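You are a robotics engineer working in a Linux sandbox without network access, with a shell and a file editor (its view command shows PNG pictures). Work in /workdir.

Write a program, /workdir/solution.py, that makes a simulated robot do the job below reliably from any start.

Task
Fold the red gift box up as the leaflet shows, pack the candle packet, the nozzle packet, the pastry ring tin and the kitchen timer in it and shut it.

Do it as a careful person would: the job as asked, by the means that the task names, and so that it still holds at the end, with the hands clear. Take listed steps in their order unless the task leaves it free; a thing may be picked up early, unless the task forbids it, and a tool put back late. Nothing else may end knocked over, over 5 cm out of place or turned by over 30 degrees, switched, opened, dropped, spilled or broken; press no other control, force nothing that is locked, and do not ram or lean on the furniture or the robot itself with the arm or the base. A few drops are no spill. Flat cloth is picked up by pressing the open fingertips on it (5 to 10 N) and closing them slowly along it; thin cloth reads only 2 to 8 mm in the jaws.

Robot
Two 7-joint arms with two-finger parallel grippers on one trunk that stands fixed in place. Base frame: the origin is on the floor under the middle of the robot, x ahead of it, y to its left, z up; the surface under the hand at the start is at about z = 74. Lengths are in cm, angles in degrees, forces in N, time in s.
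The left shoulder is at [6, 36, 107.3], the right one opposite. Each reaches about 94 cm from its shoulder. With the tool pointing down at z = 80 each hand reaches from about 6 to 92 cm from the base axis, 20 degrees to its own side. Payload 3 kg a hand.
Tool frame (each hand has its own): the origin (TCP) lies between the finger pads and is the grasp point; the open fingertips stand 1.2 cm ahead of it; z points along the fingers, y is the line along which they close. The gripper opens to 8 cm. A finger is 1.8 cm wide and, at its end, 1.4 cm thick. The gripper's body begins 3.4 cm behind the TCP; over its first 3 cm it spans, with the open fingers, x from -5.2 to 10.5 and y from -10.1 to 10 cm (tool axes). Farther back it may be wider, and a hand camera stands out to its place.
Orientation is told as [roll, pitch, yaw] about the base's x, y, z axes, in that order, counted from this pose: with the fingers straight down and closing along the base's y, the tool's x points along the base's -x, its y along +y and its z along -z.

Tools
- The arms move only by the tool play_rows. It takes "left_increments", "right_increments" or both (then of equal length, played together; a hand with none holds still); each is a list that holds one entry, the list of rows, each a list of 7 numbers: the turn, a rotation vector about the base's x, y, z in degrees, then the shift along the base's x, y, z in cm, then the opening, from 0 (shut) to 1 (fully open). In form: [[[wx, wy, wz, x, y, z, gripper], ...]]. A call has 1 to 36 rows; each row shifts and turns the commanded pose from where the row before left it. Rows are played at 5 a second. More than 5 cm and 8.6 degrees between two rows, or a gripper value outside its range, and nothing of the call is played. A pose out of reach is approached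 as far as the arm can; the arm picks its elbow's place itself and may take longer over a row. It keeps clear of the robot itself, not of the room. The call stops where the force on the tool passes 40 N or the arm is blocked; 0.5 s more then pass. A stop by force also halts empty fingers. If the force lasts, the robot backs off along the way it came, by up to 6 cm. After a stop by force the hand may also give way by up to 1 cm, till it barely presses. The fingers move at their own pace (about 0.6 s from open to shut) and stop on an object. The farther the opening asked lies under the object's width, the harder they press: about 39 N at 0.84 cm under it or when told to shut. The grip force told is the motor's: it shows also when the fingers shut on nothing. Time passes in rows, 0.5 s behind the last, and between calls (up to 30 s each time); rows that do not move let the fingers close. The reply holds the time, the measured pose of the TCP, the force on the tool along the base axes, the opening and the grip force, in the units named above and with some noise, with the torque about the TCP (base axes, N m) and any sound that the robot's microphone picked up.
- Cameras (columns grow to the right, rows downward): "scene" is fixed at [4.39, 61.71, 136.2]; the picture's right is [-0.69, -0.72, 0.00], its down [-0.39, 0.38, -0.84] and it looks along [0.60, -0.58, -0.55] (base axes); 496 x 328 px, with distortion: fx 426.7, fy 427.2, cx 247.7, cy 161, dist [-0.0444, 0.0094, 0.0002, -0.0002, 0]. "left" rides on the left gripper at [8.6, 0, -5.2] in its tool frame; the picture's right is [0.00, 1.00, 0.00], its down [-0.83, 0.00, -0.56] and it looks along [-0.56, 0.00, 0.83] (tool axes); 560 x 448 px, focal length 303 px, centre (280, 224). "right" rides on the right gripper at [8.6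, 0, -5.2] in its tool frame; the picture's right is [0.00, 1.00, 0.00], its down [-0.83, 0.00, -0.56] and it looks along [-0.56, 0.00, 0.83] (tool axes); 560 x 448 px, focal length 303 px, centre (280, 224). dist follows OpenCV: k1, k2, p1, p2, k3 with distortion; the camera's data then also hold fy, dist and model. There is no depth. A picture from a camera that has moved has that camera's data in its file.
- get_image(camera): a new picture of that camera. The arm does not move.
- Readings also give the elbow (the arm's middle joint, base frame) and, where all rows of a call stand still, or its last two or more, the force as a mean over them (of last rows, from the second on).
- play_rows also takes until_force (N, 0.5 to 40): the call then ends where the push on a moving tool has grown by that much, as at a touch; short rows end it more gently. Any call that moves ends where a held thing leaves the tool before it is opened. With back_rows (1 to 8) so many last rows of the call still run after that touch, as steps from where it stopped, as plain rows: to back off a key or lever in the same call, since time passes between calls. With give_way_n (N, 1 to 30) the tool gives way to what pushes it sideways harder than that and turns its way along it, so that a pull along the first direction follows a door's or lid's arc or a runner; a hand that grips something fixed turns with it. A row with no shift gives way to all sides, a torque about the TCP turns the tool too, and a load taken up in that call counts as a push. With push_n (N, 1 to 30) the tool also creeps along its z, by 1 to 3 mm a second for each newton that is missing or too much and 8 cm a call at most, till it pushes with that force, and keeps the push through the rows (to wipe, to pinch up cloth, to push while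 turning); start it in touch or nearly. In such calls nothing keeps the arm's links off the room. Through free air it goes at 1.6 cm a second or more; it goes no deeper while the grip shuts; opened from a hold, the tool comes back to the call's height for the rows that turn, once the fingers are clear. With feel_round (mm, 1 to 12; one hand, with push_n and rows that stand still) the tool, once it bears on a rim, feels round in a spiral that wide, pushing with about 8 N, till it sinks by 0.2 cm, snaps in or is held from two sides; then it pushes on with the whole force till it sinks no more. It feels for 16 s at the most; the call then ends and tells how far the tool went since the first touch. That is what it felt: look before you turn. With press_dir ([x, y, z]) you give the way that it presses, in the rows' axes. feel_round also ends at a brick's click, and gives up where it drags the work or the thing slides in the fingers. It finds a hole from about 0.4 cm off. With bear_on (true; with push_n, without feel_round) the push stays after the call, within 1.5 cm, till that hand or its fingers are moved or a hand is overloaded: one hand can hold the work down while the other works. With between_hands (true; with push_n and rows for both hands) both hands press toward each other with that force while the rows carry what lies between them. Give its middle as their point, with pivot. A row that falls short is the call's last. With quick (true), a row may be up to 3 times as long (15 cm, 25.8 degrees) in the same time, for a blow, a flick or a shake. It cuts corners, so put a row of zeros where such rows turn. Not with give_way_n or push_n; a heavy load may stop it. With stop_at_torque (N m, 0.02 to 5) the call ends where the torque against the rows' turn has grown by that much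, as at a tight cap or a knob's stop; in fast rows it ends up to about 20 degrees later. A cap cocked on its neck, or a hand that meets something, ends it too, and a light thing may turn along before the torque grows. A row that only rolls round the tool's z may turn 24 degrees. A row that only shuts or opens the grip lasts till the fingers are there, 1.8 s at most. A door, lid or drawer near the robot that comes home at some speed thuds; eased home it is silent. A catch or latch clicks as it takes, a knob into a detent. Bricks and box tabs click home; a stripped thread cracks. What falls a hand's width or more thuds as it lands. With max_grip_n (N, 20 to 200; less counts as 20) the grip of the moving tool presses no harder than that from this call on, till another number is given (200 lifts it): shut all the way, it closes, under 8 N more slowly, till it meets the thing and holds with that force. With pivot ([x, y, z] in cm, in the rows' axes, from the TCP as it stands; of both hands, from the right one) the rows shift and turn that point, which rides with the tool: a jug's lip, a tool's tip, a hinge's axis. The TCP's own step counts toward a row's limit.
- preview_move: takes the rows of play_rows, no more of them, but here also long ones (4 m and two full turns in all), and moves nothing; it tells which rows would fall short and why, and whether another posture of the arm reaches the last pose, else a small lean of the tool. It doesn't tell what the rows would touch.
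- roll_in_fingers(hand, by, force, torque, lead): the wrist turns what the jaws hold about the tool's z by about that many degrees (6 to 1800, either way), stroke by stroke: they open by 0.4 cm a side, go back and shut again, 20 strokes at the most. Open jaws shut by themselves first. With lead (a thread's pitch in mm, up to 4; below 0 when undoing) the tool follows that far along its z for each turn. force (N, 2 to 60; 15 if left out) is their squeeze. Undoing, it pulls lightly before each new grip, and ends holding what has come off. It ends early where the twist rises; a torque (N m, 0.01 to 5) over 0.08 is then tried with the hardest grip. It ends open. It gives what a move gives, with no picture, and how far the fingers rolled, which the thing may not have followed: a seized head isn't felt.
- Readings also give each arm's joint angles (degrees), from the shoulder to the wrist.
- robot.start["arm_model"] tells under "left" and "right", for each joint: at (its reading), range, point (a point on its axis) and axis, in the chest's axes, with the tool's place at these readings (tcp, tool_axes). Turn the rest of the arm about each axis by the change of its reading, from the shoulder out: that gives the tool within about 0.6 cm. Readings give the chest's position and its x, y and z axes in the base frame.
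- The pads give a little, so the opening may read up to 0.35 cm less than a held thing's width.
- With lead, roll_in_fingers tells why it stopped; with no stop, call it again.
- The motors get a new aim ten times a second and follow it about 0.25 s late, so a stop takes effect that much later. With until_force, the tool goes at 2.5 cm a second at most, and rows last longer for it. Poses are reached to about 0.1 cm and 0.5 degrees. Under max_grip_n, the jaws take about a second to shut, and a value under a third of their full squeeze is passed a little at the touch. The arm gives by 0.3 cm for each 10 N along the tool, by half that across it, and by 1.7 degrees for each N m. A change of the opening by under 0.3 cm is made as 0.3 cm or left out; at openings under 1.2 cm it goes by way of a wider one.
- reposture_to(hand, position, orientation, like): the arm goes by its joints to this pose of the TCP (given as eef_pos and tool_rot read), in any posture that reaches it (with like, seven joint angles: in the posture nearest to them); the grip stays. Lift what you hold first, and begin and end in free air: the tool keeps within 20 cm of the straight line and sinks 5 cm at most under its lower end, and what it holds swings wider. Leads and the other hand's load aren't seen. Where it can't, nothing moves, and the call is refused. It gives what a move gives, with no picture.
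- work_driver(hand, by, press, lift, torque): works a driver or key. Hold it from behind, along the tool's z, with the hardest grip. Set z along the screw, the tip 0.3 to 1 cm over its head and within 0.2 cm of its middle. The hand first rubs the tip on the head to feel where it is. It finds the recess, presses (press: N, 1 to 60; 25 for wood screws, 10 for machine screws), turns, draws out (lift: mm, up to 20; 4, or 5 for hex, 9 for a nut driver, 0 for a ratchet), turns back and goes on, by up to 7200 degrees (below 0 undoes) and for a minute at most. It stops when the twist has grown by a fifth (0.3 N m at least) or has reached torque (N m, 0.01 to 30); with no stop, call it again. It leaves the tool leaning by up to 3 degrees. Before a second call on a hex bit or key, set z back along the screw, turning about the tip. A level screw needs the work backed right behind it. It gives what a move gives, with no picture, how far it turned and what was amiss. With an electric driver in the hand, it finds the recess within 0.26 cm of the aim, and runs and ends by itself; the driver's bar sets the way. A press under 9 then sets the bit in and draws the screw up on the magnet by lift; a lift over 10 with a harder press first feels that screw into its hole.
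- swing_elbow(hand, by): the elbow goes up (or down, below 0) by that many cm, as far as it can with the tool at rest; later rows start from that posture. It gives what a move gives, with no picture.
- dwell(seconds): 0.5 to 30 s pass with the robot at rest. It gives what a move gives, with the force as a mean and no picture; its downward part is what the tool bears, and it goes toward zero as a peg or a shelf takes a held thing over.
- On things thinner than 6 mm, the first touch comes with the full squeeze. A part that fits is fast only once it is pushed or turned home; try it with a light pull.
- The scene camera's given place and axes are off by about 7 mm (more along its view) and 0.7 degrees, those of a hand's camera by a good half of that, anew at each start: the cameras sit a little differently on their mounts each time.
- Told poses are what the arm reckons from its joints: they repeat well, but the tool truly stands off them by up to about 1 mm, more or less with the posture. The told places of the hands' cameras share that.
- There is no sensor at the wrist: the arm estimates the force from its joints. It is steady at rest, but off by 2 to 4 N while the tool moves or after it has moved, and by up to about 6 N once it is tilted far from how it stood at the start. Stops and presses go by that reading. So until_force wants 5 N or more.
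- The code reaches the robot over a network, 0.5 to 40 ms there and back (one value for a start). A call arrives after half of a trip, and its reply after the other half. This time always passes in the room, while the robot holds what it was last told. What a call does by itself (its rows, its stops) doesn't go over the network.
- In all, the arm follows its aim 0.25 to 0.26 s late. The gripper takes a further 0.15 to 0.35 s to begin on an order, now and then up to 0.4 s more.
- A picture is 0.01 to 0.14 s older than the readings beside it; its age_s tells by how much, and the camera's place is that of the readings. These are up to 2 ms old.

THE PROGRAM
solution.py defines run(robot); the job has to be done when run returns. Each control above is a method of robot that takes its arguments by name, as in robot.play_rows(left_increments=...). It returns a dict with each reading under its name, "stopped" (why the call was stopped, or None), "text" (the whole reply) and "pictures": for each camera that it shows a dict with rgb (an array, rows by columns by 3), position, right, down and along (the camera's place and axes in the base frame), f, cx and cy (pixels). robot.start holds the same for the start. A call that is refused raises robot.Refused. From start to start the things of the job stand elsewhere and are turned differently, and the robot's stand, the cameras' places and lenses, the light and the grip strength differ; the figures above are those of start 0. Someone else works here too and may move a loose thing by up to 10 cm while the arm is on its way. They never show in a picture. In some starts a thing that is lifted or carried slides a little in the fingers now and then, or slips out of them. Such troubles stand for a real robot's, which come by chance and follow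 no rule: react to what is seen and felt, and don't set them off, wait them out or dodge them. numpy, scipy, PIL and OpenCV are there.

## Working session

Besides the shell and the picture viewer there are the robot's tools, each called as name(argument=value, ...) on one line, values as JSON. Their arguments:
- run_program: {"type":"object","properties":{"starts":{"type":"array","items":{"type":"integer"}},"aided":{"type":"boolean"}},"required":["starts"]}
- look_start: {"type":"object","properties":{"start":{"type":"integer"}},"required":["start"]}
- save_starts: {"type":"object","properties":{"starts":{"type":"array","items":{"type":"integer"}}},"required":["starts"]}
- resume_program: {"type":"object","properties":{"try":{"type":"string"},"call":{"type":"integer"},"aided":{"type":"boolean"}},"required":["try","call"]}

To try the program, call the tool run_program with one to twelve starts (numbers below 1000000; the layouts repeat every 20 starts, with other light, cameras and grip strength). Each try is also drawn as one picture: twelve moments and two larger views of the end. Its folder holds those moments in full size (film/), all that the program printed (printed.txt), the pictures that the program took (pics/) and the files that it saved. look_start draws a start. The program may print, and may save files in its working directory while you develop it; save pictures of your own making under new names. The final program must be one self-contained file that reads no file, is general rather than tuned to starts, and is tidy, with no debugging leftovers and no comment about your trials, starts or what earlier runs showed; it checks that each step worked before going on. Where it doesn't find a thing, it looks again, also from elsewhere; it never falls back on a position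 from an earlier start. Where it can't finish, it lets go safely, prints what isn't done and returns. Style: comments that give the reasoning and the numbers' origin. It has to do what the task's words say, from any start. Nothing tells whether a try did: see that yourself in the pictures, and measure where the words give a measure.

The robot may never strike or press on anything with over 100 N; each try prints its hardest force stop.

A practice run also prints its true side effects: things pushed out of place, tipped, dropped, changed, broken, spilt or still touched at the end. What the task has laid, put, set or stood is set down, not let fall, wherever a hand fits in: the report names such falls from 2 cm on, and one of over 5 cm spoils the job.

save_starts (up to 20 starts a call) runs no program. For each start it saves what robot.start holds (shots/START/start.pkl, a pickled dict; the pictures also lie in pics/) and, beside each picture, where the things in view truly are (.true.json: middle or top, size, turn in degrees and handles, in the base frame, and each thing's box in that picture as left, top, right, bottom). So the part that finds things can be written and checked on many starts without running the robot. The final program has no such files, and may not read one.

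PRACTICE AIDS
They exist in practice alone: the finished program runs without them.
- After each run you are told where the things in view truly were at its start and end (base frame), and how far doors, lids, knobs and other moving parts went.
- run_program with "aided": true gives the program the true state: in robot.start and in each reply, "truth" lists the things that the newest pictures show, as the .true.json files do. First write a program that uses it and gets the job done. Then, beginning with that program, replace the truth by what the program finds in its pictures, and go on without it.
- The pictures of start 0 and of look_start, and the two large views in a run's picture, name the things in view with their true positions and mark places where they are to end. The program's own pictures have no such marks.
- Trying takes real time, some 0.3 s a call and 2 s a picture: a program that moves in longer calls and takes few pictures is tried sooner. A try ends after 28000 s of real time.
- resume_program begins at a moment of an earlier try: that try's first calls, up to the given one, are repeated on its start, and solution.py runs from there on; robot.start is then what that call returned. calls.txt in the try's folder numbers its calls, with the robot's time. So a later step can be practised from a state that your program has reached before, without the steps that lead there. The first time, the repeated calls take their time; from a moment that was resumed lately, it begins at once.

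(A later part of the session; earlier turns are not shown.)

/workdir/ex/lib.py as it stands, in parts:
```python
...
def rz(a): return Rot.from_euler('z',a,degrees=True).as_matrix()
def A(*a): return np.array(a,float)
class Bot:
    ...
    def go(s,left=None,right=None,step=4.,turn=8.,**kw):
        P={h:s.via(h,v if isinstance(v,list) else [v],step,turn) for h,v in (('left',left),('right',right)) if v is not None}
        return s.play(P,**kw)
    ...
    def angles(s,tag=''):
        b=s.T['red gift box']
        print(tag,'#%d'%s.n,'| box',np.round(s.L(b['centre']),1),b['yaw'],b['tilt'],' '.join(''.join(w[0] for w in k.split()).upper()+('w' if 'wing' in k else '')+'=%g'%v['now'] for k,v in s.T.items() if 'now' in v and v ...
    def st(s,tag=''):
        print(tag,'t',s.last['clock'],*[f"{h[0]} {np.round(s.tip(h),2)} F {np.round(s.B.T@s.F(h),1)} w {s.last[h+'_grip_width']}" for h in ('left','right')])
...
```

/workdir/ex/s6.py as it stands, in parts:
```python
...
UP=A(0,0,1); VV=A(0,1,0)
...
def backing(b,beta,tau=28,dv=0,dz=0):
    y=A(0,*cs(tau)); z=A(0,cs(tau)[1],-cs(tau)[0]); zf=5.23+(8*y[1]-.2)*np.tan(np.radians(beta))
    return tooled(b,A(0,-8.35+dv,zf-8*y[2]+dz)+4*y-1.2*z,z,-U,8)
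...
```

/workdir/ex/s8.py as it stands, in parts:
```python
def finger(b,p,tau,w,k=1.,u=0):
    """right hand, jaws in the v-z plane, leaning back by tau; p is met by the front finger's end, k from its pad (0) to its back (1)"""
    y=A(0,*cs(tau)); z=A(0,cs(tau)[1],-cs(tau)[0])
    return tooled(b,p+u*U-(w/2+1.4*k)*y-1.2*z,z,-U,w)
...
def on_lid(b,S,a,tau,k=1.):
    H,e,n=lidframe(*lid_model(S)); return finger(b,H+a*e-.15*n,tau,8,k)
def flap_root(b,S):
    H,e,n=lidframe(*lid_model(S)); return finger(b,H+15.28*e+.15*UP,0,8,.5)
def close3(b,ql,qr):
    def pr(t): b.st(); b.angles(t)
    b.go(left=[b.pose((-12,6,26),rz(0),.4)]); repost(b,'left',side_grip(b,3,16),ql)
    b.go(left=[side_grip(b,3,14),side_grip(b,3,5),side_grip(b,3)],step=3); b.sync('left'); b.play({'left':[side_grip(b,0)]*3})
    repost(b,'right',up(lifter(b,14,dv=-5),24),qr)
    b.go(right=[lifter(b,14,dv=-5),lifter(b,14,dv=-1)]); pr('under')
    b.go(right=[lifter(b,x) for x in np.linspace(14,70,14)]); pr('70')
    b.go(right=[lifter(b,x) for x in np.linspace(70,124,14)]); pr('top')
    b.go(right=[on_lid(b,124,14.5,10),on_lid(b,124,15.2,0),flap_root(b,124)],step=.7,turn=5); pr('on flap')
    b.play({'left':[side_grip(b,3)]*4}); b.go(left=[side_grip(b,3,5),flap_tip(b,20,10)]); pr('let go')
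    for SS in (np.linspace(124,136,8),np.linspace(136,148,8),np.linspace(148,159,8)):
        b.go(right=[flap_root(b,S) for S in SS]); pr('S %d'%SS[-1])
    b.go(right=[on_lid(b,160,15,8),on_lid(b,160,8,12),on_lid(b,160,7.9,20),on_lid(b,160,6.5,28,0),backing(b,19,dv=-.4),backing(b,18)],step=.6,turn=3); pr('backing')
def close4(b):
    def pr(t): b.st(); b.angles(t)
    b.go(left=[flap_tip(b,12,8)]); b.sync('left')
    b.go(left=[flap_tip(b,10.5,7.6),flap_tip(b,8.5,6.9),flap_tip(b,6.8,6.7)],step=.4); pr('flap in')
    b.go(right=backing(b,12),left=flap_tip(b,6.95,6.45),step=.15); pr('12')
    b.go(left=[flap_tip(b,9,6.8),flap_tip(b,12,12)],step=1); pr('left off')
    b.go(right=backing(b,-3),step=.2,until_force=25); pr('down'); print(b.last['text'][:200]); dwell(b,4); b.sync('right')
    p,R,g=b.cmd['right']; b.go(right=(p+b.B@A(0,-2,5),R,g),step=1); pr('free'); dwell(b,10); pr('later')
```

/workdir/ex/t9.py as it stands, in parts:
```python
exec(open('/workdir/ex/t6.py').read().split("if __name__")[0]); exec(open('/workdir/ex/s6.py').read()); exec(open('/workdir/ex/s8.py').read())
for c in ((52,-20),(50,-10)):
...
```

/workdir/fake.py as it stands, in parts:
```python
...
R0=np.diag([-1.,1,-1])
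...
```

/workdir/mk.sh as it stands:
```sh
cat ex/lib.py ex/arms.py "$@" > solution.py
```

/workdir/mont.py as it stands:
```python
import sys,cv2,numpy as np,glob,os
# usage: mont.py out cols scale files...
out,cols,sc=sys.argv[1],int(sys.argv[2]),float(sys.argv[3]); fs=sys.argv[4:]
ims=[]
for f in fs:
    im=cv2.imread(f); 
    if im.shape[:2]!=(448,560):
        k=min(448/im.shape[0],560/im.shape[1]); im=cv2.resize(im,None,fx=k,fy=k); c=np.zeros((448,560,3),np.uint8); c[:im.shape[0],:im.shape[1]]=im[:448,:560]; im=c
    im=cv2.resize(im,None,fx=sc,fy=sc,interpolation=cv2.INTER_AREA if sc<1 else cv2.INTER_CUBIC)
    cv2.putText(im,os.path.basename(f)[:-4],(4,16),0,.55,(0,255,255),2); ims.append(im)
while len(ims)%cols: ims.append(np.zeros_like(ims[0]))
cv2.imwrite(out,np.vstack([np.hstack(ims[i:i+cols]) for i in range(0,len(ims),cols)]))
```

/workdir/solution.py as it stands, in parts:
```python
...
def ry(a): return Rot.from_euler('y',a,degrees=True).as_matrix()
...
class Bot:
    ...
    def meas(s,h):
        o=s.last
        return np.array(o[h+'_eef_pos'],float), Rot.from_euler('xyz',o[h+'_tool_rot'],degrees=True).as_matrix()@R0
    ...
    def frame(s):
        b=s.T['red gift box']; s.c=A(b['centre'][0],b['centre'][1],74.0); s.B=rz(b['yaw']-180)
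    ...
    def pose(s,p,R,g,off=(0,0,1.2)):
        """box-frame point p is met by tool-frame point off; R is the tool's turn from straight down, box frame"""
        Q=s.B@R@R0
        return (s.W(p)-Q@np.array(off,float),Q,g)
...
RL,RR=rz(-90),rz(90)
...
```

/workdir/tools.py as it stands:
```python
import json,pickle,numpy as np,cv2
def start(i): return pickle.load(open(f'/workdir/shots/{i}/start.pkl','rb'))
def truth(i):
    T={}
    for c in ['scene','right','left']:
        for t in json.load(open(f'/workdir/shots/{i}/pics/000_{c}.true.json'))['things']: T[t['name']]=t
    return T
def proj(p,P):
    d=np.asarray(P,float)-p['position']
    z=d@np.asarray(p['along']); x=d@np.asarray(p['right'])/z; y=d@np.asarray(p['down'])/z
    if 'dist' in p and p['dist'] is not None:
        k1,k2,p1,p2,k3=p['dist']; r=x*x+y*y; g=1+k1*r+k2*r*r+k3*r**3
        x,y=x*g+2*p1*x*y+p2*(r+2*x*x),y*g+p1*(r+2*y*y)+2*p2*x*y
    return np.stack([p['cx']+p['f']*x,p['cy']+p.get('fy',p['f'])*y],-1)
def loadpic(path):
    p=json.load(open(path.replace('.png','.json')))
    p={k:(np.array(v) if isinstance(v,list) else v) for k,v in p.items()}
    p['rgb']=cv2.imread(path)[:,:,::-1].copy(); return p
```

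resume_program(try="052_start9", call=196, aided=true)

```text
start 9: the program ran to its end; ended at 485 s after 22 calls; force stops 1, the hardest at 44 N; side effects: gift lid is still touched; picture: runs/053_start9/film.png
truly, at the start (base frame, cm): red gift box middle [51.3, -20.3, 74.1], turned 175.0 degrees; candle packet middle [52.9, 28.6, 75.4], turned -85.0 degrees; red gift box inside top [51.3, -20.5, 74.3], turned 175.0 degrees; nozzle packet middle [46.8, 14.3, 75.4], turned -80.0 degrees; pastry ring tin middle [45.2, 27.7, 75.4], turned -173.0 degrees; kitchen timer middle [54.5, 15.2, 75.4], turned -173.0 degrees; white goods tray middle [50.0, 21.2, 74.6], turned -173.0 degrees; red gift box right side middle [41.2, -19.4, 74.1], turned to -0.0 degrees (shut 90.0, open 0.0); red gift box back wall middle [50.4, -30.9, 74.1], turned to -0.0 degrees (shut 90.0, open 0.0); red gift box left side middle [61.4, -21.2, 74.1], turned to -0.0 degrees (shut 90.0, open 0.0); red gift box front wall middle [52.2, -9.7, 74.1], turned to -0.0 degrees (shut 90.0, open 0.0); red gift box right back ear middle [40.3, -30.0, 74.1], turned to 0.0 degrees (shut 90.0, open 0.0); red gift box wall top middle [52.5, -6.9, 74.1], turned to -0.0 degrees (shut 90.0, open 0.0); red gift box right front ear middle [42.2, -8.7, 74.1], turned to -0.0 degrees (shut 90.0, open 0.0); red gift box left back ear middle [60.5, -31.7, 74.1], turned to 0.0 degrees (shut 90.0, open 0.0); red gift box left front ear middle [62.3, -10.5, 74.1], turned to -0.0 degrees (shut 90.0, open 0.0)
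truly, at the end (base frame, cm): red gift box middle [53.0, -26.5, 74.1], turned -173.0 degrees; red gift box inside top [53.0, -26.7, 74.3], turned -173.0 degrees; nozzle packet middle [46.8, 14.3, 75.4], turned -80.0 degrees; pastry ring tin middle [45.2, 27.7, 75.4], turned -173.0 degrees; red gift box lid middle [53.1, -27.1, 79.3], turned to 88.8 degrees (shut 90.0, open 0.0); red gift box right lid wing middle [46.1, -27.6, 77.5], turned to 96.3 degrees (shut 90.0, open 0.0); red gift box wall top middle [52.1, -18.7, 79.1], turned to 82.9 degrees (shut 90.0, open 0.0); red gift box inner wall middle [52.1, -19.1, 76.7], turned to 96.2 degrees (shut 90.0, open 0.0); red gift box right side middle [45.4, -27.4, 76.6], turned to 90.2 degrees (shut 90.0, open 0.0); red gift box lid flap middle [51.9, -17.6, 79.1], turned to 16.2 degrees (shut 90.0, open 0.0); red gift box left side middle [60.6, -25.6, 76.6], turned to 89.1 degrees (shut 90.0, open 0.0); red gift box front wall middle [52.0, -18.4, 76.6], turned to 89.5 degrees (shut 90.0, open 0.0); red gift box back wall middle [54.0, -34.7, 76.6], turned to 89.0 degrees (shut 90.0, open 0.0); red gift box right front ear middle [47.4, -19.3, 76.6], turned to 89.6 degrees (shut 90.0, open 0.0); white goods tray middle [50.0, 21.2, 74.6], turned -173.0 degrees; red gift box leaflet middle [87.2, -13.3, 87.3], turned -92.0 degrees
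truly, parts that move: red gift box right side turns from 90 (shut) to 0 (open) degrees: -0 at the start, -0 to 90.2 on the way, 90.2 at the end; red gift box back wall turns from 90 (shut) to 0 (open) degrees: -0 at the start, -0 to 90.5 on the way, 89 at the end; red gift box left side turns from 90 (shut) to 0 (open) degrees: -0 at the start, -0 to 89.1 on the way, 89.1 at the end; red gift box front wall turns from 90 (shut) to 0 (open) degrees: -0 at the start, -0 to 89.6 on the way, 89.5 at the end; red gift box right back ear turns from 90 (shut) to 0 (open) degrees: 0 at the start, 0 to 90 on the way, 90 at the end; red gift box wall top turns from 90 (shut) to 0 (open) degrees: -0 at the start, -0 to 83.5 on the way, 82.9 at the end; red gift box right front ear turns from 90 (shut) to 0 (open) degrees: -0 at the start, -0 to 89.6 on the way, 89.6 at the end; red gift box left back ear turns from 90 (shut) to 0 (open) degrees: 0 at the start, 0 to 83.8 on the way, 81.5 at the end
 t 459.9 l [-7.58  3.46  3.19] F [ 2.1 -2.9 -1.4] w 0.3 r [  0.01 -29.59   3.56] F [ 0.4 -1.3 -0.6] w 0.0
under #13 | box [ 0.1 -0.1  0.2] -175.0 0 WT=82.8 IW=96.3 FW=89.5 RFE=89.6 LFE=89.6 RS=90.2 RBE=88.8 LF=50.8 L=-1 RLWw=96.9 LLWw=85.1
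 t 463.2 l [-7.57  3.48  3.19] F [ 0.9 -2.6 -0.2] w 0.3 r [ -0.01 -16.06  16.86] F [-0.4 -2.   0.6] w 0.0
70 #14 | box [ 0.1 -0.1  0.2] -175.0 0 WT=82.8 IW=96.3 FW=89.5 RFE=89.6 LFE=89.7 RS=90.2 RBE=88.8 LF=56.8 L=5.8 RLWw=96.9 LLWw=85.1
 t 467.3 l [-7.56  3.47  3.19] F [1.1 0.7 1.3] w 0.3 r [-0.03 -5.15 13.88] F [ 1.3 -0.9  0.4] w 7.95
top #15 | box [ 0.1 -0.1  0.2] -175.0 0 WT=82.8 IW=96.3 FW=89.5 RFE=89.6 RS=90.2 RBE=90 BW=90.5 LF=56.8 L=33.9 RLWw=96.9 LLWw=85.1
 t 469.8 l [-7.58  3.49  3.17] F [-1.3 -1.5  0.2] w 0.3 r [-0.03 -4.19 17.9 ] F [-1.3 -0.2  2. ] w 7.95
on flap #16 | box [ 0.1 -0.1  0.2] -175.0 0 WT=82.8 IW=96.3 FW=89.5 RFE=89.6 LFE=89.7 RS=90.2 RBE=90 LF=56.8 L=33.4 RLWw=96.8 LLWw=85.1
 t 473.4 l [ 0.1  20.8   9.54] F [ 1.3 -2.4 -0.3] w 0.0 r [-0.04 -4.17 17.93] F [-2.4 -0.6  2.4] w 7.95
let go #18 | box [ 0.1 -0.   0.1] -175.0 0 WT=82.8 IW=96.3 FW=89.5 RFE=89.6 LFE=89.7 RBE=90 BW=90.5 LF=56.8 L=33.1 RLWw=96.8 LLWw=85.1
 t 475.6 l [ 0.08 20.78  9.52] F [ 1.3 -2.6 -0.6] w 0.0 r [ 0.03 -1.75 15.92] F [-1.9 -1.4  1.2] w 7.95
S 136 #19 | box [ 0.2 -0.   0.1] -175.0 0 WT=82.8 IW=96.3 FW=89.5 RFE=89.6 RS=90.2 RBE=90 BW=90.5 LF=56.8 L=44.8 RLWw=96.8 LLWw=85.1
 t 477.7 l [ 0.08 20.77  9.52] F [ 0.8 -1.  -0.8] w 0.0 r [ 0.02  0.22 13.41] F [-0.2 -0.5  1.8] w 7.95
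S 148 #20 | box [ 0.2 -0.1  0.1] -175.0 0 WT=82.8 IW=96.3 FW=89.5 RFE=89.6 RS=90.2 LS=88.7 BW=90.5 LF=56.8 L=56.9 RLWw=96.8 LLWw=86.6
 t 479.8 l [ 0.08 20.77  9.51] F [ 0.9 -2.2 -1.4] w 0.0 r [-0.02  1.55 10.72] F [-0.7 -0.5  1.6] w 7.95
S 159 #21 | box [ 0.1 -0.1  0.1] -175.0 0 WT=82.8 IW=96.3 FW=89.5 RFE=89.6 LFE=89.7 RS=90.2 LS=88.7 LF=56.8 L=68.3 RLWw=96.8 LLWw=87
  NOTE 22 right 2.16 stopped in row 22 (right hand): the force on the tool passed its limit at 44 N (the readings are from after the stop); the commanded pose is now the measured one
STOP t 485.0 l [ 0.08 20.77  9.51] F [ 1.3 -2.4  0.1] w 0.0 r [ 0.2  -6.02  7.38] F [ 0.8 -0.9  6.6] w 7.89
 #22 | box [ 0.4 -6.6  0.1] -173.0 0 WT=82.9 IW=96.2 FW=89.5 RFE=89.6 RS=90.2 LS=89.1 BW=89 LF=16.2 L=88.8 RLWw=96.3 LLWw=87.7
```

```bash
cd /workdir
python - <<'E'
s=open('/workdir/ex/s8.py').read()
a=s.index("    for SS in (np.linspace(124,136,8)"); e=s.index("def close4")
s=s[:a]+'''    b.go(right=[flap_root(b,S) for S in np.linspace(124,143,14)]); pr('143')
    close3b(b)
def close3b(b):
    def pr(t): b.st(); b.angles(t)
    b.go(right=[flap_root(b,143,t) for t in np.linspace(0,29,8)]); pr('tilted')
    b.go(right=[on_lid(b,143,15.28,29),on_lid(b,143,8.9,28)],step=.5); pr('slid')
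    b.go(right=[on_lid(b,S,8.9,28) for S in np.linspace(143,152,5)]+[on_lid(b,S,7.5,28,0) for S in np.linspace(152,160,5)]+[backing(b,18)]); pr('backing')
'''+s[e:]
s=s.replace("def flap_root(b,S):","def flap_root(b,S,tau=0):").replace("finger(b,H+15.28*e+.15*UP,0,8,.5)","finger(b,H+15.28*e+.15*UP,tau,8,.5)")
open('/workdir/ex/s8.py','w').write(s)
E
cat > ex/r4.py <<'E'
def run(robot):
    b=Bot(robot); b.c=A(52,-20,74); b.B=rz(5); b.T['red gift box']={'centre':[52,-20,74],'yaw':185,'tilt':0}
    b.go(right=[flap_root(b,S) for S in np.linspace(136,143,6)]); close3b(b); close4(b)
E
sh mk.sh ex/s2.py ex/s3.py ex/s4.py ex/s5.py ex/s6.py ex/s7.py ex/s8.py ex/r4.py; tail -6 runs/053_start9/calls.txt
```

```text
213 471.5 s play_rows
214 473.4 s play_rows
215 475.6 s play_rows
216 477.7 s play_rows
217 479.8 s play_rows
218 485.0 s play_rows
```

resume_program(try="053_start9", call=215, aided=true)

```text
start 9: the program ran to its end; ended at 514 s after 12 calls; force stops 0; side effects: none; picture: runs/054_start9/film.png
truly, at the start (base frame, cm): red gift box middle [51.3, -20.3, 74.1], turned 175.0 degrees; candle packet middle [52.9, 28.6, 75.4], turned -85.0 degrees; red gift box inside top [51.3, -20.5, 74.3], turned 175.0 degrees; nozzle packet middle [46.8, 14.3, 75.4], turned -80.0 degrees; pastry ring tin middle [45.2, 27.7, 75.4], turned -173.0 degrees; kitchen timer middle [54.5, 15.2, 75.4], turned -173.0 degrees; white goods tray middle [50.0, 21.2, 74.6], turned -173.0 degrees; red gift box right side middle [41.2, -19.4, 74.1], turned to -0.0 degrees (shut 90.0, open 0.0); red gift box back wall middle [50.4, -30.9, 74.1], turned to -0.0 degrees (shut 90.0, open 0.0); red gift box left side middle [61.4, -21.2, 74.1], turned to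 -0.0 degrees (shut 90.0, open 0.0); red gift box front wall middle [52.2, -9.7, 74.1], turned to -0.0 degrees (shut 90.0, open 0.0); red gift box right back ear middle [40.3, -30.0, 74.1], turned to 0.0 degrees (shut 90.0, open 0.0); red gift box wall top middle [52.5, -6.9, 74.1], turned to -0.0 degrees (shut 90.0, open 0.0); red gift box right front ear middle [42.2, -8.7, 74.1], turned to -0.0 degrees (shut 90.0, open 0.0); red gift box left back ear middle [60.5, -31.7, 74.1], turned to 0.0 degrees (shut 90.0, open 0.0); red gift box left front ear middle [62.3, -10.5, 74.1], turned to -0.0 degrees (shut 90.0, open 0.0)
truly, at the end (base frame, cm): red gift box middle [51.9, -19.8, 74.2], turned -175.0 degrees; red gift box inside top [52.0, -20.0, 74.3], turned -175.0 degrees; pastry ring tin middle [45.2, 27.7, 75.4], turned -173.0 degrees; kitchen timer middle [54.5, 15.2, 75.4], turned -173.0 degrees; red gift box back wall middle [52.7, -28.1, 76.6], turned to 87.6 degrees (shut 90.0, open 0.0); red gift box right back ear middle [47.8, -28.1, 76.6], turned to 89.5 degrees (shut 90.0, open 0.0); red gift box lid middle [52.0, -20.5, 78.7], turned to 94.9 degrees (shut 90.0, open 0.0); red gift box left back ear middle [57.5, -27.2, 76.6], turned to 89.7 degrees (shut 90.0, open 0.0); red gift box wall top middle [51.3, -12.0, 79.1], turned to 82.8 degrees (shut 90.0, open 0.0); red gift box front wall middle [51.2, -11.7, 76.6], turned to 89.5 degrees (shut 90.0, open 0.0); red gift box inner wall middle [51.3, -12.4, 76.7], turned to 96.3 degrees (shut 90.0, open 0.0); red gift box right lid wing middle [45.0, -20.9, 76.8], turned to 96.0 degrees (shut 90.0, open 0.0); red gift box left lid wing middle [59.2, -19.7, 76.8], turned to 87.9 degrees (shut 90.0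, open 0.0); red gift box right front ear middle [46.6, -12.5, 76.6], turned to 89.6 degrees (shut 90.0, open 0.0); red gift box right side middle [44.3, -20.5, 76.6], turned to 90.2 degrees (shut 90.0, open 0.0); red gift box left side middle [59.6, -19.2, 76.6], turned to 89.7 degrees (shut 90.0, open 0.0)
truly, parts that move: red gift box right side turns from 90 (shut) to 0 (open) degrees: -0 at the start, -0 to 90.2 on the way, 90.2 at the end; red gift box back wall turns from 90 (shut) to 0 (open) degrees: -0 at the start, -0 to 90.5 on the way, 87.6 at the end; red gift box left side turns from 90 (shut) to 0 (open) degrees: -0 at the start, -0 to 89.7 on the way, 89.7 at the end; red gift box front wall turns from 90 (shut) to 0 (open) degrees: -0 at the start, -0 to 89.6 on the way, 89.5 at the end; red gift box right back ear turns from 90 (shut) to 0 (open) degrees: 0 at the start, 0 to 90 on the way, 89.5 at the end; red gift box wall top turns from 90 (shut) to 0 (open) degrees: -0 at the start, -0 to 83.2 on the way, 82.8 at the end; red gift box right front ear turns from 90 (shut) to 0 (open) degrees: -0 at the start, -0 to 89.6 on the way, 89.6 at the end; red gift box left back ear turns from 90 (shut) to 0 (open) degrees: 0 at the start, 0 to 90 on the way, 89.7 at the end
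 t 479.4 l [ 0.08 20.76  9.52] F [ 1.3 -1.4  0.2] w 0.0 r [-0.05 -0.03 12.17] F [ 1.6 -0.7  1.4] w 7.99
tilted #2 | box [0.  0.  0.1] -174.0 0 LF=56.8 L=52.6 RLWw=96.8 LLWw=86.4 WT=82.8 BW=90.5 IW=96.3 RS=90.2 RBE=90 LS=88.7
 t 482.9 l [ 0.08 20.77  9.52] F [1.3 0.4 0.5] w 0.0 r [-0.07 -5.83  7.94] F [ 1.1 -0.1  1.3] w 7.95
slid #3 | box [0.  0.  0.1] -174.0 0 LF=56.8 L=53.1 RLWw=96.8 LLWw=86.5 WT=82.8 BW=90.5 RS=90.2 RBE=90 LS=88.7 LBE=90
 t 485.6 l [ 0.08 20.76  9.51] F [1.3 0.4 0.4] w 0.0 r [-0.11 -4.78  5.54] F [ 0.4 -0.1  3.6] w 7.99
backing #4 | box [-0.1  0.2  0.1] -174.0 0 LF=56.8 L=71.4 RLWw=96.8 LLWw=87.1 WT=82.8 BW=90.5 RS=90.2 RBE=90 LS=88.7 LBE=90
 t 490.2 l [-0.01  7.6   6.18] F [ 0.7  1.6 -0.9] w 0.0 r [-0.12 -4.77  5.51] F [ 1.2 -2.2  1.6] w 7.99
flap in #6 | box [0.  0.  0.1] -175.0 0 LF=103 L=72.2 WT=82.8 FW=89.5 BW=90.5 IW=96.3 RBE=90 LBE=90 LFE=89.7 RFE=89.6
 t 491.9 l [0.02 7.77 6.02] F [ 3.6 -0.9 -0.4] w 0.0 r [-0.06 -4.84  4.8 ] F [ 1.9 -4.8  3.3] w 7.99
12 #7 | box [0.  0.  0.1] -175.0 0 LF=96.6 L=78.9 WT=82.8 FW=89.5 BW=89.3 IW=96.3 RBE=90 LBE=89.5 LFE=89.7 RFE=89.6
 t 494.4 l [-0.01 12.82 11.52] F [ 2.8 -2.   0.1] w 0.0 r [-0.07 -4.74  4.76] F [ 0.6 -1.3  1.2] w 7.95
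left off #8 | box [-0.1  0.2  0.1] -175.0 0 LF=92.7 L=81.5 RLWw=96.8 LLWw=87.3 WT=82.8 BW=87.1 RS=90.2 RBE=90 LS=88.8 LBE=89.4
 t 497.0 l [ 0.   12.76 11.52] F [ 1.  -1.6  1. ] w 0.0 r [-0.11 -4.72  3.04] F [ 1.7 -0.   3.4] w 7.99
down #9 | box [-0.1  0.2  0.1] -175.0 0 L=94.9 RLWw=96 LLWw=87.9 WT=82.8 FW=89.5 BW=87.6 RS=90.2 RBE=89.5 LS=89.7 LBE=89.7
clock: 497.0
left_eef_pos: [50.83, -6.6, 86.5]
left_tool_rot: [0.1, -34.9, -85.0]
left_ft_force: [1.1, -1.5, 1.0]
left_torque: [0.18, 0.11, -0.13]
left_grip_width: 0.0
left_gripper_force: 16.9
left_jo
 t 503.2 l [ 0.   12.76 11.52] F [ 2.9 -0.9  1.1] w 0.0 r [-0.14 -6.8   7.88] F [0.5 0.1 1.6] w 7.95
free #11 | box [-0.1  0.2  0.2] -175.0 0 LF=84.9 L=94.9 RLWw=96 LLWw=87.9 WT=82.8 FW=89.5 BW=87.6 IW=96.3 RBE=89.5 LBE=89.7
 t 513.7 l [ 0.   12.76 11.52] F [ 2.5 -0.7  0.8] w 0.0 r [-0.14 -6.76  7.87] F [0.8 0.2 1.4] w 7.95
later #12 | box [-0.1  0.2  0.2] -175.0 0 LF=84.9 L=94.9 RLWw=96 LLWw=87.9 WT=82.8 FW=89.5 BW=87.6 IW=96.3 RBE=89.5 LBE=89.7
```

View /workdir/runs/054_start9/film.png

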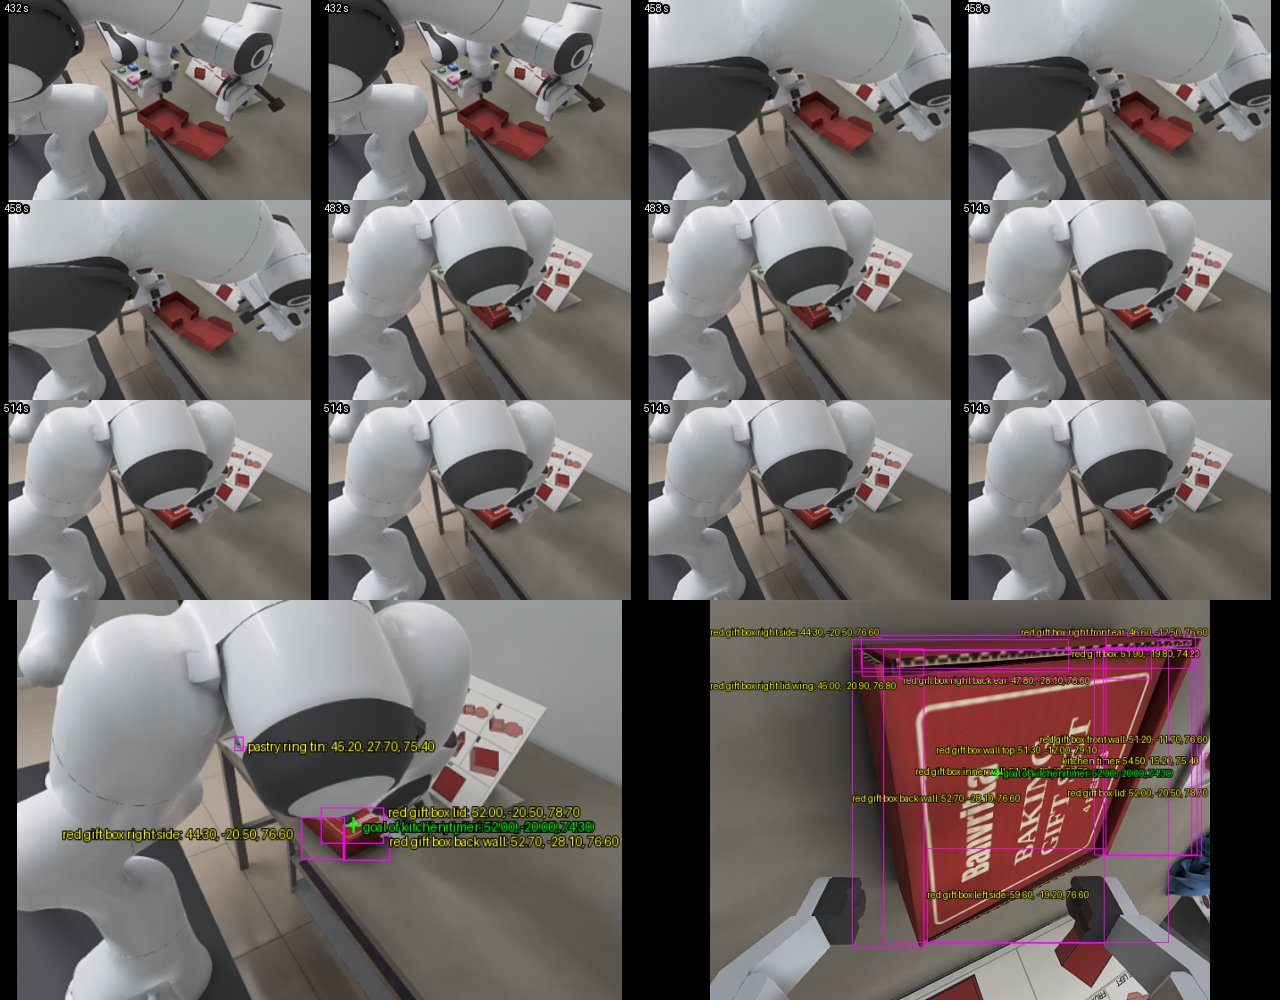

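```bash
cd /workdir
cat lay.py; python lay.py; grep -h "side effects" -r runs/04[56]*/ 2>/dev/null | head; ls runs/054_start9
```

```text
from tools import *
for i in range(20):
    T=truth(i); s=start(i)
    b=T.get('red gift box'); t=T.get('white goods tray')
    oth=[k for k in T if not k.startswith('red gift') and k not in('white goods tray','candle packet','nozzle packet','pastry ring tin','kitchen timer')]
    print(i,b and (b['centre'][:2],round((b['yaw'])%360-180)),t and (t['centre'][:2],t['yaw']),[(k,T[k].get('centre'),T[k].get('yaw')) for k in oth],np.round(s['left_eef_pos']),np.round(s['right_eef_pos']))
s=start(0); print(s['arm_model']['left'])
0 ([69.5, -14.2], 0) ([60.2, 25.0], 140.0) [] [ 56.  39. 103.] [ 68. -13. 102.]
1 ([47.3, -21.1], 1) ([62.1, 11.8], 102.0) [('blue t-shirt', [71.5, 34.9, 76.8], None)] [ 62.  25. 107.] [ 59. -18. 107.]
2 ([60.6, -11.2], -15) None [] [ 47.  35. 108.] [ 50. -16.  97.]
3 ([58.9, -26.4], -28) None [] [ 60.  14. 107.] [ 60. -29. 103.]
4 ([47.5, -12.7], -12) ([44.6, 21.4], -176.0) [] [51. 27. 99.] [ 50. -14.  99.]
5 ([53.0, -16.0], 15) ([65.6, 17.0], 91.0) [] [ 54.  25. 101.] [ 57. -27. 101.]
6 ([57.9, -25.4], -24) None [] [ 52.  19. 103.] [ 60. -23. 100.]
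7 ([51.3, -19.2], -29) ([51.5, 27.0], -26.0) [] [ 50.  26. 102.] [ 52. -18. 103.]
8 ([50.4, -20.4], 28) ([47.9, 13.2], -90.0) [('blue t-shirt', [71.5, 39.9, 76.8], None)] [59. 32. 98.] [ 54. -18. 103.]
9 ([51.3, -20.3], -5) ([50.0, 21.2], -173.0) [] [51. 22. 98.] [ 50. -21. 105.]
10 ([58.5, -26.3], 10) None [] [ 62.  20. 105.] [ 62. -30.  98.]
11 ([55.1, -35.5], 11) ([50.9, 2.2], -20.0) [] [ 48.   6. 102.] [ 53. -37. 102.]
12 ([58.6, -24.3], -36) ([58.2, 8.6], 71.0) [] [56. 18. 97.] [ 56. -38. 105.]
13 ([57.9, -27.3], 31) ([63.6, 2.2], -109.0) [] [ 58.  18. 106.] [ 46. -22. 102.]
14 ([49.8, -23.8], 22) ([50.5, 8.3], 81.0) [] [ 49.  19. 106.] [ 58. -32. 104.]
15 ([52.4, -11.1], 1) ([52.5, 32.4], 159.0) [] [ 50.  45. 107.] [ 41.  -6. 107.]
16 ([61.2, -16.7], 1) None [] [ 47.  27. 108.] [ 62. -24. 102.]
17 ([52.0, -30.2], -14) ([57.9, 3.1], -90.0) [] [ 53.   9. 100.] [ 53. -37.  99.]
18 ([43.2, -17.0], 0) None [] [ 52.  26. 103.] [ 50. -14.  99.]
19 ([53.6, -20.8], 20) None [] [ 50.  32. 107.] [ 66. -17.  99.]
{'at': [-3.01, -4.65, -0.62, 130.64, -0.06, 53.98, -3.61], 'range': [[-164.0, 164.0], [-99.0, 99.0], [-164.0, 164.0], [6.0, 174.0], [-164.0, 164.0], [-33.0, 179.0], [-209.0, 119.0]], 'point': [[6.0, 36.0, 0.0], [6.0, 36.0, 0.0], [3.44, 35.87, 31.5], [11.65, 36.39, 32.16], [47.5, 38.65, 16.27], [47.5, 38.65, 16.27], [56.28, 39.2, 5.58]], 'axis': [[0.0, 0.0, -1.0], [-0.0525, 0.9986, 0.0], [0.0809, 0.0043, -0.9967], [-0.0633, 0.998, -0.0009], [-0.8075, -0.0507, 0.5877], [-0.0627, 0.998, 0.0], [-0.0004, 0.0, 1.0]], 'slides': [False, False, False, False, False, False, False], 'tcp': [56.29, 39.2, -4.42], 'tool_axes': [[-1.0, 0.0002, -0.0004], [0.0002, 1.0, 0.0], [0.0004, 0.0, -1.0]]}
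calls.txt
film
film.png
printed.txt
solution.py
```

```bash
cd /workdir && python mont.py v/sc.png 4 0.65 $(for i in $(seq 0 19); do echo shots/$i/pics/000_scene.png; done); ls v | head -3; cat shots/11/pics/000_scene.true.json | python -c "
import json,sys
for t in json.load(sys.stdin)['things']:
    if 'box' not in t['name'] or 'leaflet' in t['name']: print(t)"
```

```text
a.png
all_left0.png
all_left1.png
{'name': 'candle packet', 'centre': [45.0, -3.0, 75.4], 'size': [6.6, 4.2, 2.0], 'yaw': 68.0, 'tilt': 0, 'foot_top_z': [74.4, 76.4], 'box': [179, 207, 209, 231]}
{'name': 'nozzle packet', 'centre': [56.9, 7.0, 75.4], 'size': [6.2, 4.4, 2.1], 'yaw': 73.0, 'tilt': 0, 'foot_top_z': [74.4, 76.5]}
{'name': 'pastry ring tin', 'centre': [52.3, -5.7, 75.4], 'size': [5.3, 5.3, 2.1], 'yaw': -20.0, 'tilt': 0, 'foot_top_z': [74.4, 76.5], 'box': [176, 182, 196, 203]}
{'name': 'kitchen timer', 'centre': [49.6, 9.7, 75.4], 'size': [5.5, 5.5, 2.1], 'yaw': -20.0, 'tilt': 0, 'foot_top_z': [74.4, 76.5], 'box': [132, 224, 153, 247]}
{'name': 'white goods tray', 'centre': [50.9, 2.2, 74.6], 'size': [17.5, 27.0, 1.2], 'yaw': -20.0, 'tilt': 0, 'foot_top_z': [74.0, 75.2], 'box': [117, 173, 223, 263]}
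```

View /workdir/v/sc.png

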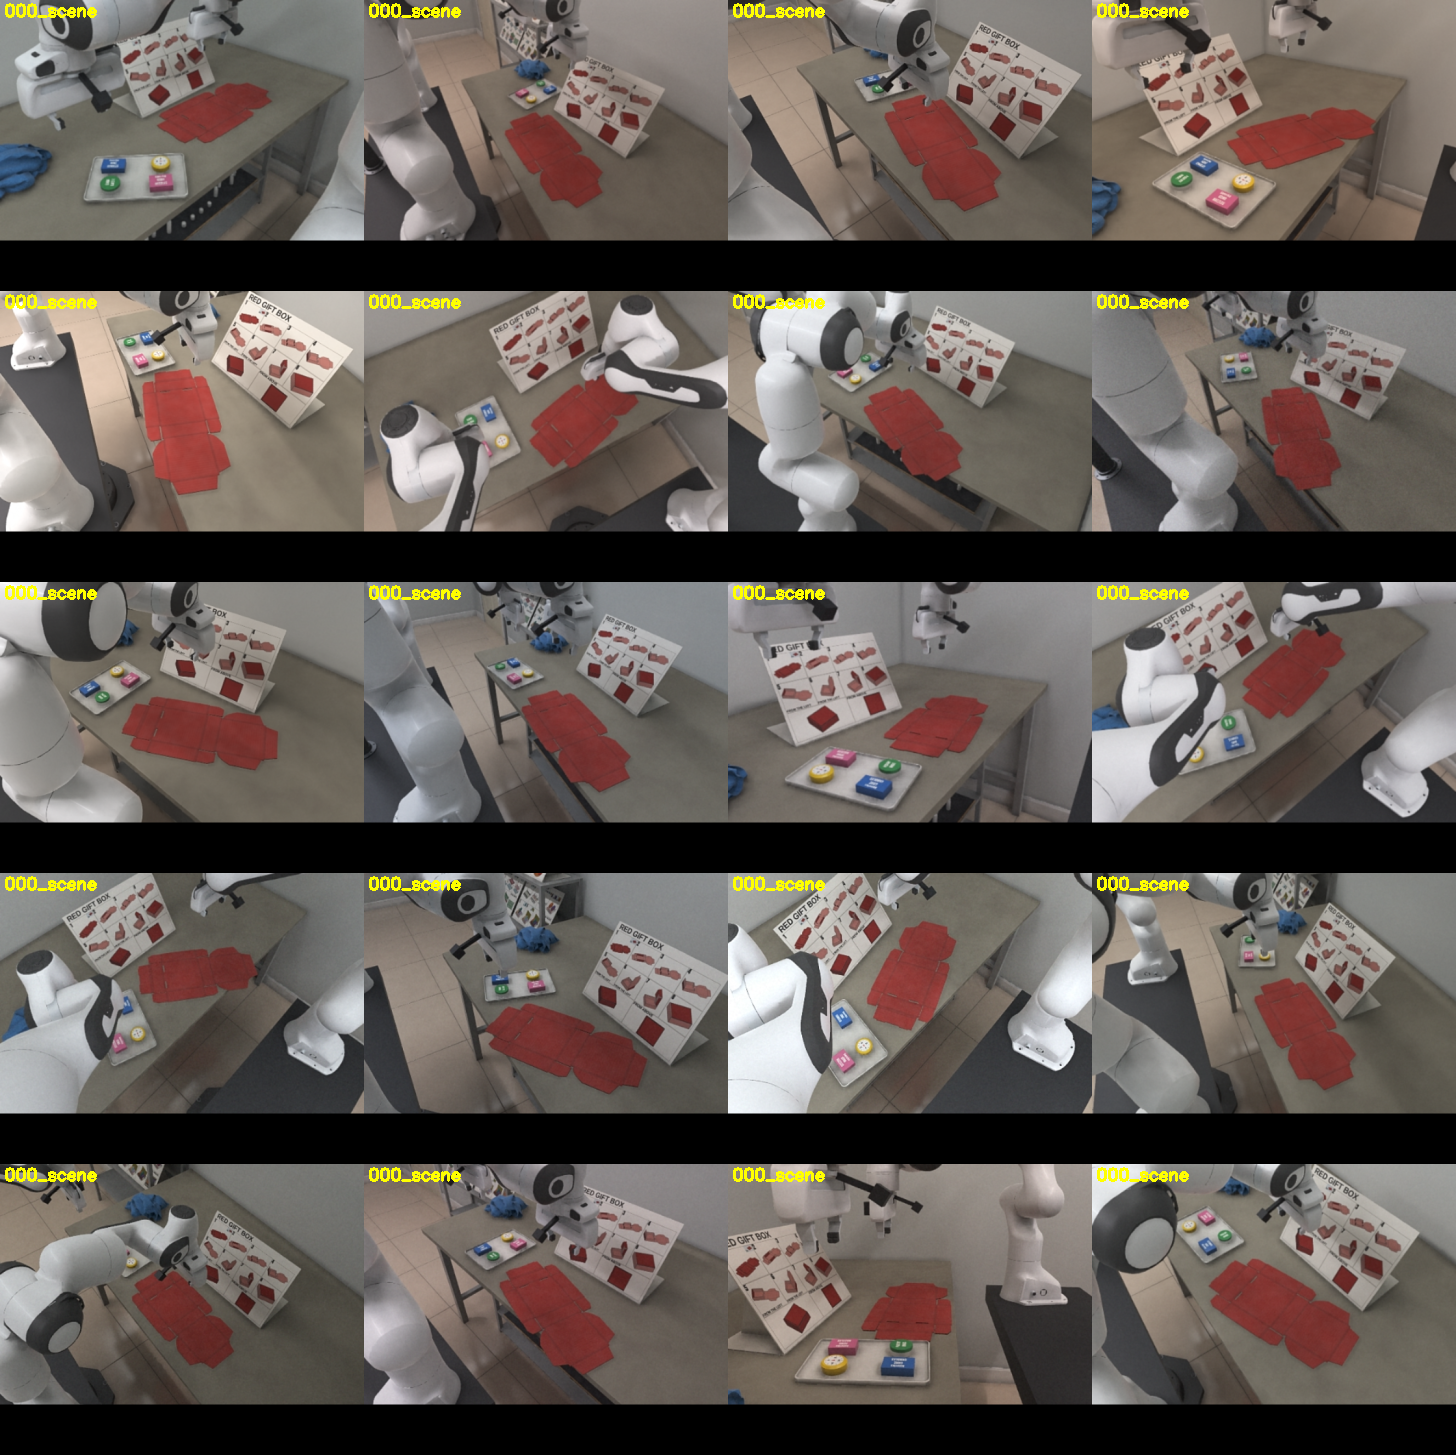

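```bash
cd /workdir && cat > ex/r5.py <<'E'
import pickle
def run(robot):
    b=Bot(robot); b.frame(); out=[]
    def look():
        for h in ('left','right'):
            p=b.look(h); out.append((h,p,b.meas(h)))
    def cam(p,R): Q=R@R0; return (A(*p)-Q@A(8.6,0,-5.2),Q,1)
    b.go(left=cam((44,14,116),ry(22)),right=cam((44,-26,116),ry(22))); look()
    b.go(left=b.pose((0,13,26),RL,1),right=b.pose((0,-24,26),RR,1)); look()
    print(b.last['left_joint angles'],b.last['right_joint angles'])
    pickle.dump((out,b.T,{k:v for k,v in robot.start.items() if k not in('pictures','truth')}),open('survey.pkl','wb'))
E
sh mk.sh ex/r5.py; python fake.py solution.py $(seq 0 19) 2>&1 | grep -v "^calls" | head -70; rm -f survey.pkl
```

```text
== start 0
[14.9, 39.8, 22.6, 71.8, -15.1, 71.2, -52.4] [-1.7, 18.0, -0.3, 103.2, 0.1, 58.7, -92.1]
== start 1
[23.5, 13.8, 25.0, 111.0, -6.9, 56.6, -37.3] [8.2, -17.4, -20.3, 145.7, -7.7, 50.9, -97.4]
== start 2
[11.5, 26.9, 23.2, 92.3, -11.5, 63.1, -67.3] [12.8, -6.7, -10.8, 135.5, -1.6, 51.0, -71.9]
== start 3
[31.0, 53.1, 20.5, 48.1, -16.5, 81.0, -71.7] [1.2, -16.1, -16.6, 144.9, -5.9, 50.7, -73.1]
== start 4
[17.4, 7.9, 22.4, 118.4, -3.7, 54.4, -60.3] [17.2, -29.4, -17.7, 156.0, -10.8, 52.8, -69.8]
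== start 5
[21.6, 11.0, 21.5, 114.4, -4.8, 55.5, -29.6] [-0.0, 1.4, -3.4, 126.1, 0.1, 52.6, -108.5]
== start 6
[27.7, 45.2, 21.8, 62.5, -15.8, 75.0, -66.4] [1.1, -15.3, -16.0, 144.2, -5.4, 50.7, -76.9]
== start 7
[17.5, 28.1, 27.6, 91.7, -14.1, 63.7, -70.4] [9.1, -34.9, -16.7, 160.0, -11.7, 54.3, -58.9]
== start 8
[28.1, 11.4, 22.5, 113.9, -5.2, 55.7, -8.9] [2.2, 5.7, -8.1, 120.6, 1.0, 53.8, -124.4]
== start 9
[21.6, 19.5, 23.8, 103.1, -9.0, 59.2, -46.2] [5.7, -14.7, -16.2, 143.6, -5.3, 50.7, -91.7]
== start 10
[27.8, 32.7, 21.7, 83.1, -12.6, 66.6, -28.6] [-6.2, 9.6, -7.9, 115.4, 1.6, 55.1, -114.9]
== start 11
[42.7, 42.2, 13.9, 65.9, -9.7, 73.0, -23.1] [-13.5, 9.7, -10.1, 115.3, 2.1, 55.2, -125.7]
== start 12
[28.1, 54.9, 25.1, 46.0, -20.5, 82.3, -79.9] [-0.7, -23.1, -10.6, 151.6, -5.3, 51.2, -61.2]
== start 13
[32.9, 29.4, 20.1, 87.9, -10.7, 64.6, -3.8] [-10.8, 21.2, 0.4, 98.5, -0.2, 60.3, -131.3]
  call 4 clear (1.7, 6, 5) short {'l': np.float64(0.0), 'r': np.float64(0.0)} limit {'l': 64, 'r': 56}
== start 14
[29.9, 15.9, 22.6, 107.9, -7.2, 57.6, -12.4] [-2.6, 2.1, -8.2, 125.2, 0.4, 52.7, -123.1]
== start 15
[9.0, 9.0, 28.4, 117.5, -5.2, 54.7, -48.9] [20.3, -9.7, -18.9, 138.5, -4.1, 50.9, -86.8]
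== start 16
[15.6, 27.7, 24.5, 91.5, -12.4, 63.5, -45.9] [-1.6, 5.4, -3.3, 120.9, 0.4, 53.7, -96.1]
== start 17
[32.2, 37.5, 21.4, 75.3, -13.7, 69.7, -49.6] [-3.3, -15.3, -20.0, 143.8, -6.7, 50.8, -94.4]
== start 18
[23.2, 3.8, 24.2, 123.4, -2.0, 53.2, -41.5] [15.2, -28.1, -23.0, 154.2, -13.4, 52.8, -87.2]
== start 19
[22.6, 17.1, 25.4, 106.8, -8.5, 58.0, -18.5] [-2.1, 6.2, -5.5, 119.9, 0.7, 53.9, -118.0]
```

```bash
cd /workdir && sed -i 's/b.pose((0,13,26),RL,1),right=b.pose((0,-24,26),RR,1)/b.pose((0,14,26),rx(-10)@RL,1),right=b.pose((0,-26,26),rx(10)@RR,1)/' ex/r5.py && sed -i '/print(b.last/d' ex/r5.py && sh mk.sh ex/r5.py; python fake.py solution.py $(seq 0 19) 2>&1 | grep -v "^calls\|^==" | head; rm -f survey.pkl
```

```text
(no output)
```

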